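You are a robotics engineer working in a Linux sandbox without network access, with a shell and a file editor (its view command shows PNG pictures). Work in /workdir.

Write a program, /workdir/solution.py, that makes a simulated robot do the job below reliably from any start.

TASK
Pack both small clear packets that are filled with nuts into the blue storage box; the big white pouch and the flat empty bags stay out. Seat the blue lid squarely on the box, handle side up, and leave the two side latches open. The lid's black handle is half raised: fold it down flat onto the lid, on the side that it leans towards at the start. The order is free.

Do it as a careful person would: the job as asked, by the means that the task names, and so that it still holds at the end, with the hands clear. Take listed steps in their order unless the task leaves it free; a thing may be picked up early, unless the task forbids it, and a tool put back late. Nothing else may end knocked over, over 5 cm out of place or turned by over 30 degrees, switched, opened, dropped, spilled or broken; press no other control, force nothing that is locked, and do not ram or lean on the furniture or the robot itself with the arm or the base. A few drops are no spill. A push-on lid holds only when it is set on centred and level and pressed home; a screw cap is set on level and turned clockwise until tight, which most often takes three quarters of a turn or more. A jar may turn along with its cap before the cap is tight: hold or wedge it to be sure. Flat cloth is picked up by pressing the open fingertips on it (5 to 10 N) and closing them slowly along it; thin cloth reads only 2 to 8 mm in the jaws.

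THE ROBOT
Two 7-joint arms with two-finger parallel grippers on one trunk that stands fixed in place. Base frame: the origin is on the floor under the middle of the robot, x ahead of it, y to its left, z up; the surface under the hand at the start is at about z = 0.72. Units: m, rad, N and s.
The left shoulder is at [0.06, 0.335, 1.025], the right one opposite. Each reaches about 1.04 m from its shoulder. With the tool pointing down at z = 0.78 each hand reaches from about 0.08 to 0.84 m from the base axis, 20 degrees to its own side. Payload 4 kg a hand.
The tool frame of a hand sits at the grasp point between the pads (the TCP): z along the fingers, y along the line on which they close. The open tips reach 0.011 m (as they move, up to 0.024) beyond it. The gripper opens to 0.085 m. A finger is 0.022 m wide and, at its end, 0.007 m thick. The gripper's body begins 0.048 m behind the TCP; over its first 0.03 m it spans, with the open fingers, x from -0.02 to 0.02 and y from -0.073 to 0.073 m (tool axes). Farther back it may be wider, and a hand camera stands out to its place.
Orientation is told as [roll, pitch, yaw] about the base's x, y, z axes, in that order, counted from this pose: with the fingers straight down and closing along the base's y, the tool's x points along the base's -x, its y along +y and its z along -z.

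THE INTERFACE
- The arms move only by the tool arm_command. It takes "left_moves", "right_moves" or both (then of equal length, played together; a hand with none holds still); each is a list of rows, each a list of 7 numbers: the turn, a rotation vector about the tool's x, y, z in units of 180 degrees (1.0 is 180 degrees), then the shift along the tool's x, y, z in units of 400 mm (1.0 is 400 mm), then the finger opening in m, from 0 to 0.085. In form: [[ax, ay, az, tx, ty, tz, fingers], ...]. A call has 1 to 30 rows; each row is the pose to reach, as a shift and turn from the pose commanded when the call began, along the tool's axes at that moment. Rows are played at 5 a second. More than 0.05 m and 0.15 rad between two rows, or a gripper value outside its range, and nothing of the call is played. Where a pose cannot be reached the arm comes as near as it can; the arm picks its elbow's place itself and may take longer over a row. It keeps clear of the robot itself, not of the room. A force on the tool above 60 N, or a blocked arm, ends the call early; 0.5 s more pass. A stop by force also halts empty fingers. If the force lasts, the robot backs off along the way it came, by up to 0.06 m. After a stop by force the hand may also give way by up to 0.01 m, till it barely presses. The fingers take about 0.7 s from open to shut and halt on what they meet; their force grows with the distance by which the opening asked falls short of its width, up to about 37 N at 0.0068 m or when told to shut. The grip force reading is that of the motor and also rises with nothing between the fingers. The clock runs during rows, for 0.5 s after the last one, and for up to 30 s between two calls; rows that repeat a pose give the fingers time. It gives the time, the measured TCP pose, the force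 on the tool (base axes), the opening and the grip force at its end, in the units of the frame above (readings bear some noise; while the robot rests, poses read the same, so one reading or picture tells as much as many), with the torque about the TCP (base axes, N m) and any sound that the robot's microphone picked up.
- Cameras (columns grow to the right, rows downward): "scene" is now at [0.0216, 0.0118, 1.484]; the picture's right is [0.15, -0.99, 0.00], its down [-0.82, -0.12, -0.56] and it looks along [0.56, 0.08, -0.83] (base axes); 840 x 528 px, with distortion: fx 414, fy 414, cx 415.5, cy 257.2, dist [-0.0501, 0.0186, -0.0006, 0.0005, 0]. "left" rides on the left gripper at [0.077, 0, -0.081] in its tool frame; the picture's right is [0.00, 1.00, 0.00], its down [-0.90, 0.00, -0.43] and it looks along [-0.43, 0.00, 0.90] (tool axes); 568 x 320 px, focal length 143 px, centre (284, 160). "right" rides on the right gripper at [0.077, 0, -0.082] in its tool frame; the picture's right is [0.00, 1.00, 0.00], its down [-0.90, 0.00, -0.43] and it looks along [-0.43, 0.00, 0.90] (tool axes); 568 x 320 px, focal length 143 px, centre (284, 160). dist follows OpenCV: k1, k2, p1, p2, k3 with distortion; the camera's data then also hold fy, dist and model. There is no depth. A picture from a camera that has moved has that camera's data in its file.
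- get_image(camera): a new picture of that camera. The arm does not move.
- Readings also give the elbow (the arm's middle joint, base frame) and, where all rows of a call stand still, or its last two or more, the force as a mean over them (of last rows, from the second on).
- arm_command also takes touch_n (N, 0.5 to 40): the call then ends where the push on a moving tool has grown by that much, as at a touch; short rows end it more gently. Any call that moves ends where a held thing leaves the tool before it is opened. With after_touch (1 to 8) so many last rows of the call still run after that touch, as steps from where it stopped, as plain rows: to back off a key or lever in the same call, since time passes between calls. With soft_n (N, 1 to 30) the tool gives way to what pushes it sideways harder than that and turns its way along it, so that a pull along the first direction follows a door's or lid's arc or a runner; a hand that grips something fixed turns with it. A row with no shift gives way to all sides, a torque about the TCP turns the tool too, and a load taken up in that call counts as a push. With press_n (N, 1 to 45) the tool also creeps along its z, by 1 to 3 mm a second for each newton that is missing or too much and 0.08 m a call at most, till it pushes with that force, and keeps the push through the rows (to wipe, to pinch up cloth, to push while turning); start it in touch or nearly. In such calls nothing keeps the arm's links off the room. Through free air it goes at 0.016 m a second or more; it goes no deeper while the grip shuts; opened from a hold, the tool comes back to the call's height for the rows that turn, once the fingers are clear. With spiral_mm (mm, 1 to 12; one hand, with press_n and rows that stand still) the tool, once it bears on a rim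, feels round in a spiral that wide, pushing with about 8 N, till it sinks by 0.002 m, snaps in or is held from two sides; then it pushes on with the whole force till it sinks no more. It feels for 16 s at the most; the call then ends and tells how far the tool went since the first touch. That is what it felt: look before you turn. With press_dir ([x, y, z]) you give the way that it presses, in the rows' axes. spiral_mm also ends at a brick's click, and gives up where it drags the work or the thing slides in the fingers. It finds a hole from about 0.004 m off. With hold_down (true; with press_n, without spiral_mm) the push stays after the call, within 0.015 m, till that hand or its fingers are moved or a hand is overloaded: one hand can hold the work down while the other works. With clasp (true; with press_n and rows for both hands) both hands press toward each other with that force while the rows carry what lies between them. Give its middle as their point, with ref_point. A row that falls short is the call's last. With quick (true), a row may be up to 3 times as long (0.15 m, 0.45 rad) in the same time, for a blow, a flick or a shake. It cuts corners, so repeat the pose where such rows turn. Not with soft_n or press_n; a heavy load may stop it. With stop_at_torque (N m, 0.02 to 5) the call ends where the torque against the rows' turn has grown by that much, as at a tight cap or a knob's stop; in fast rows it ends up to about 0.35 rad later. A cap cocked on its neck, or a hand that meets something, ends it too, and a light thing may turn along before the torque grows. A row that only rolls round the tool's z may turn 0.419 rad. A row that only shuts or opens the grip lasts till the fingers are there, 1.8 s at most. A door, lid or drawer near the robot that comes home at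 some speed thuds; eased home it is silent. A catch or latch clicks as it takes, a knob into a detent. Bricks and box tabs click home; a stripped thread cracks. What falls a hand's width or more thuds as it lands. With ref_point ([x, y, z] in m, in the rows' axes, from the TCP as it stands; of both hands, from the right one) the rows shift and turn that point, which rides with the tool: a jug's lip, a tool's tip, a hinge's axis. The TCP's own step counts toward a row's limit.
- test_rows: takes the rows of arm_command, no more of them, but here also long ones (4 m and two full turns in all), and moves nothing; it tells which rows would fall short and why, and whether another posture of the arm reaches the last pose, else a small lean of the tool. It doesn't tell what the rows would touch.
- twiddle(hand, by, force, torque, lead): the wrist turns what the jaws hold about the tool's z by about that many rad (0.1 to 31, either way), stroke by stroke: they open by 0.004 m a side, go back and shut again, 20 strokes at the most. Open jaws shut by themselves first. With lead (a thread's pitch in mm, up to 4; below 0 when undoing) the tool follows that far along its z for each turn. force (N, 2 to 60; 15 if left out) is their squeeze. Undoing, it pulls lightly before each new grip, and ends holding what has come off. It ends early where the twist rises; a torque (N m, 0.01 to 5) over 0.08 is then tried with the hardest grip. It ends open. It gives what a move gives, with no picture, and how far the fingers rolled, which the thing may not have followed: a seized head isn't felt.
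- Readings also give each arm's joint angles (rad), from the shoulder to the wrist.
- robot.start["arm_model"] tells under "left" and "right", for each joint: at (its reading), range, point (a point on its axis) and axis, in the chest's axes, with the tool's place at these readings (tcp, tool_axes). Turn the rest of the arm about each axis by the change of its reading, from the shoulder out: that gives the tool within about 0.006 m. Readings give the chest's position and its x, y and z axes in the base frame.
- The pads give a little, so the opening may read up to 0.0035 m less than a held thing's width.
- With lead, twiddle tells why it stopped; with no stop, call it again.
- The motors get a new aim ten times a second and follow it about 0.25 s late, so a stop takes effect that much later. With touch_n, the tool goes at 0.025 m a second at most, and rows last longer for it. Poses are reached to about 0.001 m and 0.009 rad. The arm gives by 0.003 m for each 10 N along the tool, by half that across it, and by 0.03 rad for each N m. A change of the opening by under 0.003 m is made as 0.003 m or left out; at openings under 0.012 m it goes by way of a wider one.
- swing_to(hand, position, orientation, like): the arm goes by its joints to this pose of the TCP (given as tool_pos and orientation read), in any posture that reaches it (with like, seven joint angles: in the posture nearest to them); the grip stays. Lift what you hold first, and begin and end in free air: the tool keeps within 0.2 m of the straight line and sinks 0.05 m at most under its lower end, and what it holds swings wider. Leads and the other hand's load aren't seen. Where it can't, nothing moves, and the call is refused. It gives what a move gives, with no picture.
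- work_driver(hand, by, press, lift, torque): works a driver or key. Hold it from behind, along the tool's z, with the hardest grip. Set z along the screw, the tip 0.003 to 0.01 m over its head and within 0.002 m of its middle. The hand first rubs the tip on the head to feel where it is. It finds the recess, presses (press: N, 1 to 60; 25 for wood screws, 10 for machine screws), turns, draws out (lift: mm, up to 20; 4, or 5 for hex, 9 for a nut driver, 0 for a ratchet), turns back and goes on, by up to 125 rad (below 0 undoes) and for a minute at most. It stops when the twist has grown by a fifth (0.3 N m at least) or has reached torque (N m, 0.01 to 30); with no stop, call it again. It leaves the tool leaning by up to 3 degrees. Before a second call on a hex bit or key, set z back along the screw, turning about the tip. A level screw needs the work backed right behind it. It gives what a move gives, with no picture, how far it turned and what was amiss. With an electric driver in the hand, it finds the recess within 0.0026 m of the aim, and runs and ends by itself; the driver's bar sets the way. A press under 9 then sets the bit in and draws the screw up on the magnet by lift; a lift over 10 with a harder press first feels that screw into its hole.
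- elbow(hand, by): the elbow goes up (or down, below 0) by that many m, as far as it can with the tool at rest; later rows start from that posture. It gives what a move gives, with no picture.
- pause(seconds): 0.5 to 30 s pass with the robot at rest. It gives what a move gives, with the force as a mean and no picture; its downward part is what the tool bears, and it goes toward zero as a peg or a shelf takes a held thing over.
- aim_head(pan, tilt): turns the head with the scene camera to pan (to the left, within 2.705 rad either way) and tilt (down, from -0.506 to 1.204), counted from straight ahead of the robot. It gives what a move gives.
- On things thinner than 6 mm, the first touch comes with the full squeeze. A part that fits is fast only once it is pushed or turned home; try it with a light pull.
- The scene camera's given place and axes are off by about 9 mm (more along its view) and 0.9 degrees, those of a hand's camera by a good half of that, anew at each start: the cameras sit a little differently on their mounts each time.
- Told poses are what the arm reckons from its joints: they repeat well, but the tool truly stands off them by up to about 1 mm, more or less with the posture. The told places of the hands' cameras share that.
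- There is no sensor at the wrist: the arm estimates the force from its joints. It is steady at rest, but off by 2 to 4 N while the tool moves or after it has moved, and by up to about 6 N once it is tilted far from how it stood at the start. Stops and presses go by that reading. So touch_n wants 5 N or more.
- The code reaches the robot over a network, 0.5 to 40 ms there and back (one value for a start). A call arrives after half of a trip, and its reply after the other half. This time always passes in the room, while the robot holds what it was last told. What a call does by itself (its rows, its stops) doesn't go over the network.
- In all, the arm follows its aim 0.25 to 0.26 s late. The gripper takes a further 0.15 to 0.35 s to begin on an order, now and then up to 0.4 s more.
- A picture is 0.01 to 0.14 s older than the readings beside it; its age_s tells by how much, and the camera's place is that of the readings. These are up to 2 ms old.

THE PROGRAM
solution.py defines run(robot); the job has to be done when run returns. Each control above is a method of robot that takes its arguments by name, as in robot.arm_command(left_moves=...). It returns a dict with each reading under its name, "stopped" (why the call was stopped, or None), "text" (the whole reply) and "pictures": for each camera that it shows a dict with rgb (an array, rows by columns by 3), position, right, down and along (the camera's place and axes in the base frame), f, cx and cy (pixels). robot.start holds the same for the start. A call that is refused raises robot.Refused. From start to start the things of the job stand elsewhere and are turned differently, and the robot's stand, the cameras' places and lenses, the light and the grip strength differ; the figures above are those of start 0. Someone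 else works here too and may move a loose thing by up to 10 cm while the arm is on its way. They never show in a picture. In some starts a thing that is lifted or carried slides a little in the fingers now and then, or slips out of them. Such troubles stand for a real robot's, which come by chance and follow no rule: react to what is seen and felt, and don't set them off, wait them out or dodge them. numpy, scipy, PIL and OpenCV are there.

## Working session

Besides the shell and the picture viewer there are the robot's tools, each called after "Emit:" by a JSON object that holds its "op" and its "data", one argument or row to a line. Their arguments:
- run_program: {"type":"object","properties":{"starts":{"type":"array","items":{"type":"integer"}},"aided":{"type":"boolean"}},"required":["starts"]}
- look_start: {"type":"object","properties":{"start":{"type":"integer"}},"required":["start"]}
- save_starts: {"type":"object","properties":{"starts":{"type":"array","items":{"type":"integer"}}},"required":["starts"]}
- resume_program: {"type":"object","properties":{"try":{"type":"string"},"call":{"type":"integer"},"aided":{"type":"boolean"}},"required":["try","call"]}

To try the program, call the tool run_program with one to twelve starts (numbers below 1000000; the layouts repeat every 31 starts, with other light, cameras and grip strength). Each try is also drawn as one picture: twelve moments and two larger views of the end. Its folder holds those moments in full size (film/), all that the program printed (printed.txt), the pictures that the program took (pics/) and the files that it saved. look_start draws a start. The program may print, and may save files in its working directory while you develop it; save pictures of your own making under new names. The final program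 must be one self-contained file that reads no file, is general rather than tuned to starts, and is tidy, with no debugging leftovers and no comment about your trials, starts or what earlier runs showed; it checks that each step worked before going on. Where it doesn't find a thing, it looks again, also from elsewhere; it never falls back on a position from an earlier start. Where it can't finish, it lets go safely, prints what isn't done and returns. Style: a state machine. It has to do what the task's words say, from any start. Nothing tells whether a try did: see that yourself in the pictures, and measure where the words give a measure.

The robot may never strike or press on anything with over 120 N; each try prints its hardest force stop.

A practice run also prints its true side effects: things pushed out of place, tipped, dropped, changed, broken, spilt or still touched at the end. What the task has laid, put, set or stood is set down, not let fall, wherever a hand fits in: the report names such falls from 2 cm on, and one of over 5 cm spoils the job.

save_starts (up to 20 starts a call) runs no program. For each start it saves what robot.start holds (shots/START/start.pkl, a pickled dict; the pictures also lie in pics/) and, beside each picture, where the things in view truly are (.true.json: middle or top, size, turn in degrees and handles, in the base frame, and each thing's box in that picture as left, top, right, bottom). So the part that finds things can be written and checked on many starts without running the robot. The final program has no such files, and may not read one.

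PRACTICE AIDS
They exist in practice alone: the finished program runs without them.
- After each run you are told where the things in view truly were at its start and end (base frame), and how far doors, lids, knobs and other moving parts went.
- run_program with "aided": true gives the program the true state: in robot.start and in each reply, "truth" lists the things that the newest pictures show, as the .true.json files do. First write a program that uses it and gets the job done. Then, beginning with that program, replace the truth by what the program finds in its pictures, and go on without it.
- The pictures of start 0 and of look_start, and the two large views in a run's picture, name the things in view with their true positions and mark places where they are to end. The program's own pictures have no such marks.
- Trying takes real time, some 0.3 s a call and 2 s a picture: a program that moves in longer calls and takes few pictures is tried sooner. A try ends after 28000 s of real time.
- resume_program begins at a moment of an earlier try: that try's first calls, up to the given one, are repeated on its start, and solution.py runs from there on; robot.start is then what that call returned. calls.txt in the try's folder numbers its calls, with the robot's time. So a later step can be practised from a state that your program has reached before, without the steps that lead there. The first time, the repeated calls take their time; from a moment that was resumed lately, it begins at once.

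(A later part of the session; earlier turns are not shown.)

```bash
cd /workdir && cat src/30_vision.py src/40_packets.py
```

```text
# ---------------------------------------------------------------- seeing

def white_balance(rgb):
    """Gains that make the commonest light colour of a picture grey."""
    colours = rgb[::2, ::2].reshape(-1, 3).astype(float)
    light = colours.mean(1)
    cast = np.log(colours[(light > np.percentile(light, 60)) & (colours.max(1) < 240)] + 1)
    cast -= cast.mean(1, keepdims=True)
    middle = np.median(cast, axis=0)
    for radius in (0.15, 0.08, 0.05):
        near = np.linalg.norm(cast - middle, axis=1) < radius
        middle = np.median(cast[near], axis=0) if near.any() else middle
    return np.exp(-np.clip(middle, -0.15, 0.15))


class Picture:
    """One camera picture; view is the camera's pose, as well as it is known."""

    def __init__(self, camera, data, balance):
        self.camera = camera
        self.rgb = (data["rgb"] * balance).astype(np.float32)
        axes = np.column_stack([data["right"], data["down"], data["along"]])
        self.told = self.view = pose(data["position"], Rotation.from_matrix(axes).as_matrix())
        self.focal = np.array([data["f"], data.get("fy", data["f"])], float)
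        self.centre = np.array([data["cx"], data["cy"]], float) - 0.5
        self.distortion = data.get("dist", np.zeros(5))

    def pixels(self, points):
        """Pixels of points in the camera's frame; those out of view are marked far outside."""
        depth = np.maximum(points[..., 2], 1e-3)
        x, y = points[..., 0] / depth, points[..., 1] / depth
        k1, k2, p1, p2, k3 = self.distortion
        r2 = np.minimum(x * x + y * y, 9.0)
        gain = 1 + r2 * (k1 + r2 * (k2 + r2 * k3))
        uv = np.stack([x * gain + 2 * p1 * x * y + p2 * (r2 + 2 * x * x),
                       y * gain + 2 * p2 * x * y + p1 * (r2 + 2 * y * y)], -1) * self.focal + self.centre
        return np.where(r2[..., None] < 9.0, uv, -1000.0)

    def project(self, points):
        return self.pixels(apply(inverse(self.view), points))

    def contains(self, uv, border=2):
        height, width = self.rgb.shape[:2]
        return np.all((uv >= border) & (uv <= np.array([width, height]) - 1 - border), axis=-1)

    def colours(self, uv):
        """Colours at a two-dimensional array of pixels; black outside the picture."""
        return cv2.remap(self.rgb, uv.astype(np.float32), None, cv2.INTER_LINEAR)

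    def from_above(self, grid, z):
        """The picture laid on the level plane z at the grid's points, and where it covers that plane."""
        uv = self.project(np.dstack([grid, np.full(grid.shape[:2], z)]))
        return self.colours(uv), self.contains(uv)


def plane_grid(centre, half, cell):
    """Points (x, y) round centre; rows run along x and columns along y."""
    axes = [c + cell * np.arange(-round(h / cell), round(h / cell) + 1) for c, h in zip(centre, half)]
    return np.dstack(np.meshgrid(*axes, indexing="ij"))


def blueness(rgb):
    """0 for what is not the blue plastic, 1 for what is."""
    r, g, b = rgb[..., 0], rgb[..., 1], rgb[..., 2]
    return np.clip(((2 * b - r - g) / (2 * b + r + g + 24) - 0.04) / 0.07, 0, 1)


def peaks(score, count, apart):
    """Indices of the highest separate peaks of an array."""
    tops = np.argwhere(score == ndimage.maximum_filter(score, apart))
    return [tuple(i) for i in tops[np.argsort(-score[tuple(tops.T)])[:count]]]


class Shape:
    """A blue thing as a stack of rounded rectangles (half x, half y, radius, z), the top one first."""

    def __init__(self, *sizes, skip=0.0):
        """The outline is not used within skip of the middle of the short sides."""
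        self.sizes = sizes
        top, normals = outline(*sizes[0])
        plain = np.abs(top[:, 1]) >= skip
        self.rings, self.normals = np.array([outline(*size)[0][plain] for size in sizes]), normals[plain]

    def silhouette(self, eye):
        """Points on the outline as seen from eye (own frame), with their outward normals."""
        rays = self.rings - eye
        outermost = np.argmax(np.arctan2(np.sum(rays * self.normals, -1), -rays[..., 2]), axis=0)
        return self.rings[outermost, np.arange(len(outermost))], self.normals


# Box and lid have their origin in the middle of their foot, and x along their long sides.
BOX_HEIGHT = 0.12
BOX_RIM = (0.1185, 0.0995, 0.0256)
BOX_FOOT = (0.0952, 0.0762, 0.016)
LID_HEIGHT = 0.016
LID_RIM = (0.124, 0.105, 0.0263)
LID_TOP = (0.1228, 0.1041, 0.026)
BOX = Shape((*BOX_RIM, BOX_HEIGHT), (*BOX_RIM, BOX_HEIGHT - 0.0065), (*BOX_FOOT, 0.0), skip=0.04)
LID = Shape((*LID_TOP, LID_HEIGHT), (*LID_RIM, 0.0))


def blue_edges(picture, uv, outward, reach):
    """How far along outward (pixels) the blue ends near each point; NaN where no such edge is."""
    along = outward[:, None, ::-1] * [-1, 1]

    def profile(steps):
        lines = uv[:, None] + steps[..., None] * outward[:, None]
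        return np.mean([picture.colours(lines + k * along) for k in (-1, 0, 1)], axis=0)

    steps = np.arange(-reach - 3, reach + 4.51, 0.5)
    blue = blueness(profile(steps[None]))
    drop = np.minimum(blue[:, :-15], blue[:, 3:-12]) - np.maximum(blue[:, 15:], blue[:, 12:-3])
    best = np.argmax(drop - 0.3 * np.abs(blue[:, 7:-8] - 0.5) - 0.1 * np.abs(steps[6:-9]) / reach, axis=1)
    offset = steps[best + 6]
    for _ in range(2):
        window = profile(offset[:, None] + np.arange(-2, 2.01, 0.5))
        chroma = 2 * window[..., 2] - window[..., 0] - window[..., 1]
        share = (chroma - chroma[:, -1:]) / np.maximum(chroma[:, :1] - chroma[:, -1:], 1)
        offset = offset + 0.5 * (np.clip(share, 0, 1).sum(1) - 4.5)
    found = (drop[np.arange(len(uv)), best] > 0.55) & picture.contains(uv + offset[:, None] * outward, 5)
    return np.where(found, offset, np.nan)


Fit = namedtuple("Fit", "picture name place mount covariance support")


class Tracker:
    """Kalman filter over the cameras' mounting errors and the poses of box and lid."""

    SLOTS = {name: slice(6 * i, 6 * i + 6) for i, name in enumerate(("left", "right", "scene", "box", "lid"))}

    def __init__(self):
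        hand, head = [0.0035, 0.0035, 0.005] + [0.005] * 3, [0.005, 0.005, 0.009] + [0.01] * 3
        self.poses = {name: np.eye(4) for name in self.SLOTS}
        self.covariance = np.diag(np.square(hand + hand + head + [1.0] * 12))

    def aim(self, picture):
        picture.view = picture.told @ self.poses[picture.camera]
        return picture

    def fit(self, picture, name, shape, guess=None, spread=None, reach=0.012):
        """Fits a shape's outline.  With guess and spread, what was known of its pose is dropped."""
        thing, camera = self.SLOTS[name], self.SLOTS[picture.camera]
        prior = np.zeros((37, 37))
        prior[:30, :30] = self.covariance
        prior[30:, 30:] = np.diag(np.square([0.0005] * 3 + [0.001] * 3 + [0.3]))    # this picture's own errors
        if guess is None:
            guess = self.poses[name]
        else:
            prior[thing, :] = prior[:, thing] = 0
            prior[thing, thing] = np.diag(np.square(spread))
        information, state = np.linalg.inv(prior), np.zeros(37)
        pixel = np.linalg.norm(guess[:3, 3] - picture.told[:3, 3]) / picture.focal[0]
        widest = int(np.clip(reach / pixel, 3, 24))
        for window in [widest] * 2 + [max(3, widest // 2)] * 2 + [max(3, widest // 4), 3, 2, 2]:
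            view = nudged(nudged(picture.told @ self.poses[picture.camera], state[camera]), state[30:36])
            seen = inverse(view) @ nudged(guess, state[thing])
            own, normals = shape.silhouette(inverse(seen)[:3, 3])
            points = apply(seen, own)
            uv = picture.pixels(points)
            along = picture.pixels(apply(seen, own + 0.001 * np.cross(UP, normals))) - uv
            outward = unit(along[:, ::-1] * [-1, 1] + 1e-9)
            offset = blue_edges(picture, uv, outward, window) - state[36]
            used = np.isfinite(offset)
            by_point = np.stack([np.sum((picture.pixels(points + 1e-4 * axis) - uv) * outward, -1) / 1e-4
                                 for axis in np.eye(3)], -1)[used]
            by_own = by_point @ seen[:3, :3]
            J = np.zeros((used.sum(), 37))
            J[:, thing] = np.hstack([by_own, np.cross(own[used], by_own)])
            J[:, camera] = J[:, 30:36] = -np.hstack([by_point, np.cross(points[used], by_point)])
            J[:, 36] = 1
            miss, step = offset[used], np.zeros(37)
            for _ in range(3):
                weight = 1 / (1 + ((miss - J @ step) / (0.3 * window)) ** 2) ** 2
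                normal = information + (J.T * weight) @ J
                step = np.linalg.solve(normal, (J.T * weight) @ miss - information @ state)
            state += step
        support = np.sum(np.abs(miss - J @ step) < 0.8) / len(shape.normals)
        return Fit(picture, name, nudged(guess, state[thing]), state[:30], np.linalg.inv(normal)[:30, :30], support)

    def accept(self, fit):
        for name, slot in self.SLOTS.items():
            self.poses[name] = nudged(self.poses[name], fit.mount[slot])
        self.poses[fit.name], self.covariance = fit.place, fit.covariance
        self.aim(fit.picture)


def search_blue(picture, shape, base_z, centre, half, count=4):
    """Likely poses of a level shape whose foot is at base_z, from how its rings lie on the blue."""
    cell = 0.005
    grid = plane_grid(centre, np.add(half, 0.17), cell)
    patch = plane_grid((0, 0), (0.17, 0.17), cell)
    yaws = np.arange(0, np.pi, np.pi / 30)
    score = np.zeros((len(yaws), *grid.shape[:2]), np.float32)
    for *size, z in (shape.sizes[0], shape.sizes[-1]):
        colours, covered = picture.from_above(grid, base_z + z)
        other = ((1 - blueness(colours)) * covered).astype(np.float32)
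        blue = covered.astype(np.float32) - other
        for k, yaw in enumerate(yaws):
            local = patch @ rot(yaw * UP)[:2, :2]
            distance = outline_distance(local[..., 0], local[..., 1], *size)
            inner, outer = (distance > -0.025) & (distance < 0), (distance > 0) & (distance < 0.015)
            score[k] += cv2.filter2D(blue - other, -1, (inner / inner.sum()).astype(np.float32))
            score[k] -= cv2.filter2D(blue, -1, (outer / outer.sum()).astype(np.float32))
    score[:, np.any(np.abs(grid - centre) > half, axis=-1)] = -9
    return [flat_pose(*grid[i, j], base_z, yaws[k]) for k, i, j in peaks(score, count, 7)]


PACKET_HALF = (0.0475, 0.0325)    # a packet's x runs along its length
Packet = namedtuple("Packet", "place contrast nuts feat")


def find_packets(picture, z, centre, half, cell=0.002):
    """Packets near the level z, best first: pale patches of a packet's size with nut colours in them."""
    grid = plane_grid(centre, np.add(half, 0.08), cell)
    colours, covered = picture.from_above(grid, z)
    colours = cv2.medianBlur(colours, 3)
    pale = np.log(colours.min(-1) + 10)
    patch = plane_grid((0, 0), (0.075, 0.075), cell)
    yaws = np.arange(0, np.pi, np.pi / 24)
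    contrast = np.zeros((len(yaws), *pale.shape), np.float32)
    for k, yaw in enumerate(yaws):
        local = patch @ rot(yaw * UP)[:2, :2]
        for axis, sign in itertools.product((0, 1), (-1, 1)):
            out = sign * local[..., axis] - PACKET_HALF[axis] + 0.002
            beside = np.abs(local[..., 1 - axis]) < PACKET_HALF[1 - axis] - 0.003
            inner, outer = beside & (out < 0) & (out > -0.02), beside & (out > 0) & (out < 0.012)
            step = cv2.filter2D(pale, -1, (inner / inner.sum() - outer / outer.sum()).astype(np.float32))
            contrast[k] += np.tanh(step / 0.4) / 4
    contrast[:, np.any(np.abs(grid - centre) > half, axis=-1) | ~covered] = -1
    best = contrast.max(0)
    found = []
    for i, j in peaks(best, 30, round(0.05 / cell)):
        place = flat_pose(*grid[i, j], z, yaws[np.argmax(contrast[:, i, j])])
        found.append(Packet(place, best[i, j], 0, nut_colours(picture, place)))
    return found


def nut_colours(picture, place):
    grid = plane_grid((0, 0), (0.046, 0.032), 0.002)
    colours = picture.colours(picture.project(apply(place, np.dstack([grid, np.zeros(grid.shape[:2])]))))
    colours = cv2.GaussianBlur(colours, (0, 0), 1.0)
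    film = np.median(colours.min(-1)) + 10
    core = colours[6:-6, 5:-5].reshape(-1, 3) / film
    ends = np.vstack([colours[2:4, 4:-4], colours[-4:-2, 4:-4]]).reshape(-1, 3) / film
    r, g, b = core.T
    lit = b > 0.6
    y=(g-b)*lit
    return [np.mean(y), np.percentile(y,85), np.std(g - b), np.std(r - g), np.median(ends[:,0]-ends[:,2]), np.median(np.abs(ends[:,0]-ends[:,2])), lit.mean(), np.std(np.minimum(b,1.3))]
```

```bash
cd /workdir && cat dev/lib.py dev/t6.py dev/ex5.py dev/mont.py; cat shots/0/pics/*scene*.true.json | head -150
```

```text
import glob,pickle,sys,time
_src=''.join(open(f).read() for f in sorted(glob.glob('/workdir/src/[0-9]*.py')))
exec(compile(_src,'sol','exec'))
np.set_printoptions(precision=4,suppress=True,linewidth=160)
def load(f):
    v=pickle.load(open(f,'rb')); p=Picture(v['cam'],v['pic'],white_balance(cv2.imread(f.rsplit('/',1)[0]+'/pics/000_%s.png'%v['cam'])[...,::-1])); t=v.get('truth') or []
    p.truth=t['things'] if isinstance(t,dict) else t; p.last=v.get('last'); p.file=f; return p
def true_pose(truth,name):
    T={t['name']:t for t in truth}
    if name=='box':
        t=T['storage box']; return flat_pose(*t['centre'][:2],TABLE_Z,np.radians(t['yaw']))
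    t=T['storage box lid']; return flat_pose(*t['centre'][:2],t['centre'][2]-0.01,np.radians(t['yaw']))
def bgr(p,scale=1):
    im=(255*(np.clip(p.rgb if hasattr(p,'rgb') else p,0,255)/255.)**0.65).astype(np.uint8)[...,::-1]
    return cv2.resize(im,None,fx=scale,fy=scale,interpolation=cv2.INTER_CUBIC)
def dots(im,uv,scale,col=(0,255,255),r=1):
    for u,v in uv:
        if abs(u)<5000 and abs(v)<5000: cv2.circle(im,(int((u+.5)*scale),int((v+.5)*scale)),r,col,-1)
def overlay(im,p,shape,T,scale,col=(0,255,255)):
    own,_=shape.silhouette((inverse(T)@p.view)[:3,3]); dots(im,p.project(apply(T,own)),scale,col)
def mosaic(ims,cols):
    h=max(i.shape[0] for i in ims); w=max(i.shape[1] for i in ims); M=np.zeros((h*-(-len(ims)//cols),w*cols,3),np.uint8)
    for k,i in enumerate(ims): M[k//cols*h:k//cols*h+i.shape[0],k%cols*w:k%cols*w+i.shape[1]]=i
    return M
def err(T,G):
    return '%5.1f %5.1f %5.1f yaw %5.1f tilt %4.1f'%(*(1000*(T[:3,3]-G[:3,3])),np.degrees(wrap(yaw_of(T)-yaw_of(G),np.pi)),np.degrees(tilt_of(T)))
from lib import *
import json
rows=[]
def do(p,truth,tag,centre,half):
    pk=[t['centre'] for t in truth if t['name']=='nut packet']
    got=set()
    for c in find_packets(p,0.735,centre,half):
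        if c.contrast<0.25: continue
        d=[np.hypot(*(c.place[:2,3]-q[:2])) for q in pk]; pos=min(d+[9])<0.04
        if pos: got.add(int(np.argmin(d)))
        near=min(truth,key=lambda t:np.hypot(*(c.place[:2,3]-t['centre'][:2])))
        nm=near['name'] if np.hypot(*(c.place[:2,3]-near['centre'][:2]))<0.07 else '?'
        rows.append((pos,p.camera,tag,nm,c.place[:2,3].round(2),c.contrast,*c.feat))
    if p.camera=='scene' and len(got)<len(pk): print('missed',tag,[q for i,q in enumerate(pk) if i not in got])
for s in range(31):
    st=pickle.load(open(f'/workdir/shots/{s}/start.pkl','rb')); d=st['pictures']['scene']
    do(Picture('scene',d,white_balance(d['rgb'])),json.load(open(f'/workdir/shots/{s}/pics/000_scene.true.json'))['things'],s,(0.62,0.03),(0.4,0.5))
for d in sorted(glob.glob('/workdir/runs/007_*')):
    ps=[load(f) for f in sorted(glob.glob(d+'/v*.pkl'))]
    do(ps[0],ps[0].truth,d[-7:],(0.62,0.03),(0.4,0.5))
    for k,t in enumerate([t for t in ps[0].truth if t['name']=='nut packet']): do(ps[1+k],ps[0].truth,d[-7:],t['centre'][:2],(0.13,0.13))
pickle.dump(rows,open('rows.pkl','wb'))
import collections
G=collections.defaultdict(list)
for r in rows: G[(r[0],r[1],r[3] if not r[0] else '')].append(r[5:])
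print('contrast ymean y85 sd(g-b) sd(r-g) ends |ends| lit sdb')
for k,v in sorted(G.items()):
    v=np.array(v); print(k,len(v),'\n   min',v.min(0).round(2),'\n   max',v.max(0).round(2))
import pickle
def run(robot):
    rig=Rig(robot); L,R=rig.hands; n=[0]
    def pic(cam,tag):
        r=robot.get_image(camera=cam)
        pickle.dump({'pic':r['pictures'][cam],'truth':r['truth'],'last':{k:v for k,v in rig.last.items() if k not in('pictures','truth')},'cam':cam},open('v%02d_%s_%s.pkl'%(n[0],cam,tag),'wb')); n[0]+=1
        t=r['truth']; return t['things'] if isinstance(t,dict) else t
    def view(h,target,height,roll,tag):
        b=h.bearing(target)
        for tilt in np.arange(0,1.2,0.05):
            A=tool_axes(b+h.sign*roll,tilt*heading(b))
            T=pose(np.array(target)+height*UP-0.04*A[:3,2],A)
            if h.slack(T)>0.02: break
        h.go(at_height(h.tool,max(h.tool[2,3],0.93)),at_height(T,max(0.93,T[2,3])),T); pic(h.side,tag)
    rig.call('aim_head',pan=0.0,tilt=0.85)
    for h in (L,R): h.go(h.park_pose())
    T=pic('scene','all')
    box=[t for t in T if t['name']=='storage box'][0]['centre']; lid=[t for t in T if t['name']=='storage box lid'][0]['centre']
    pk=[t['centre'] for t in T if t['name']=='nut packet']
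    r=robot.test_rows(**L.rows([shifted(L.tool,[0.1,0,0]),shifted(L.tool,[0.9,0,0])])); print({k:v for k,v in r.items() if k not in('pictures','truth')})
    r=robot.test_rows(**L.rows([shifted(L.tool,[0.1,0,0])])); print({k:v for k,v in r.items() if k not in('pictures','truth')})
    for p in pk:
        view(L,p,0.10,np.pi if p[0]<0.55 else 0.3,'packet')
    view(L,box,0.13,np.pi,'box'); view(L,box,0.15,2.0,'box'); view(L,np.array(box)-[0.15,-0.05,0],0.13,0.5,'box')
    L.go(at_height(L.tool,1.0),L.park_pose())
    view(R,lid,0.11,np.pi,'lid'); view(R,lid,0.09,2.0,'lid'); view(R,lid,0.13,4.2,'lid')
    view(R,np.array(box)-[0.08,0.05,0],0.15,np.pi,'box')
    pic('scene','arm')
import sys,cv2,numpy as np
# usage: mont.py out cols scale [crop x0,y0,x1,y1|-] files...
out,cols,sc,crop=sys.argv[1],int(sys.argv[2]),float(sys.argv[3]),sys.argv[4]
ims=[]
for f in sys.argv[5:]:
    im=cv2.imread(f)
    if crop!='-':
        x0,y0,x1,y1=map(int,crop.split(',')); im=im[y0:y1,x0:x1]
    im=(255*(im/255.)**0.65).astype(np.uint8)
    im=cv2.resize(im,None,fx=sc,fy=sc,interpolation=cv2.INTER_CUBIC)
    cv2.putText(im,'/'.join(f.split('/')[-3::2]),(3,12),0,0.4,(0,255,255),1)
    ims.append(im)
h=max(i.shape[0] for i in ims); w=max(i.shape[1] for i in ims)
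rows=-(-len(ims)//cols); M=np.zeros((h*rows,w*cols,3),np.uint8)
for k,i in enumerate(ims): M[k//cols*h:k//cols*h+i.shape[0],k%cols*w:k%cols*w+i.shape[1]]=i
cv2.imwrite(out,M)
{"time_s": 0.0, "things": [{"name": "nut packet", "centre": [0.601, 0.139, 0.75], "size": [0.065, 0.095, 0.02], "yaw": -90.0, "tilt": 0, "foot_top_z": [0.74, 0.76], "box": [375, 209, 409, 244]}, {"name": "storage box", "centre": [0.859, 0.115, 0.78], "size": [0.237, 0.199, 0.12], "yaw": -164.0, "tilt": 0, "foot_top_z": [0.72, 0.84], "box": [376, 90, 468, 186]}, {"name": "nut packet", "centre": [0.399, 0.131, 0.73], "size": [0.065, 0.095, 0.02], "yaw": 177.0, "tilt": 0, "foot_top_z": [0.72, 0.74], "box": [354, 293, 406, 328]}, {"name": "storage box lid", "centre": [0.737, -0.182, 0.732], "size": [0.248, 0.21, 0.02], "yaw": 148.0, "tilt": 1, "foot_top_z": [0.72, 0.743], "box": [472, 157, 593, 255]}, {"name": "storage box handle", "centre": [0.729, -0.195, 0.761], "handles": [[0.726, -0.2, 0.768]], "moves": "turns", "axis": [-0.85, 0.53, 0.0], "pivot": [0.737, -0.182, 0.738], "now": 54.8, "shut_open": [0.0, 180.0], "box": [518, 181, 556, 217]}, {"name": "clear tub", "centre": [0.601, 0.139, 0.747], "size": [0.171, 0.119, 0.055], "yaw": -90.0, "tilt": 0, "foot_top_z": [0.72, 0.775], "box": [350, 196, 433, 251]}, {"name": "right box latch", "centre": [0.731, 0.078, 0.82], "handles": [[0.716, 0.074, 0.819]], "moves": "turns", "axis": [0.28, -0.96, 0.0], "pivot": [0.743, 0.082, 0.823], "now": 80.0, "shut_open": [0.0, 80.0], "box": [413, 158, 442, 171]}, {"name": "small zip bag", "centre": [0.53, -0.258, 0.722], "corners": [[0.566, -0.305, 0.722], [0.558, -0.21, 0.722], [0.493, -0.216, 0.722], [0.502, -0.31, 0.722]], "top_z": 0.723, "box": [547, 267, 595, 294]}, {"name": "small zip bag", "centre": [0.535, -0.148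, 0.722], "corners": [[0.574, -0.108, 0.722], [0.509, -0.099, 0.722], [0.496, -0.193, 0.722], [0.561, -0.202, 0.722]], "top_z": 0.723, "box": [496, 258, 542, 289]}]}
```

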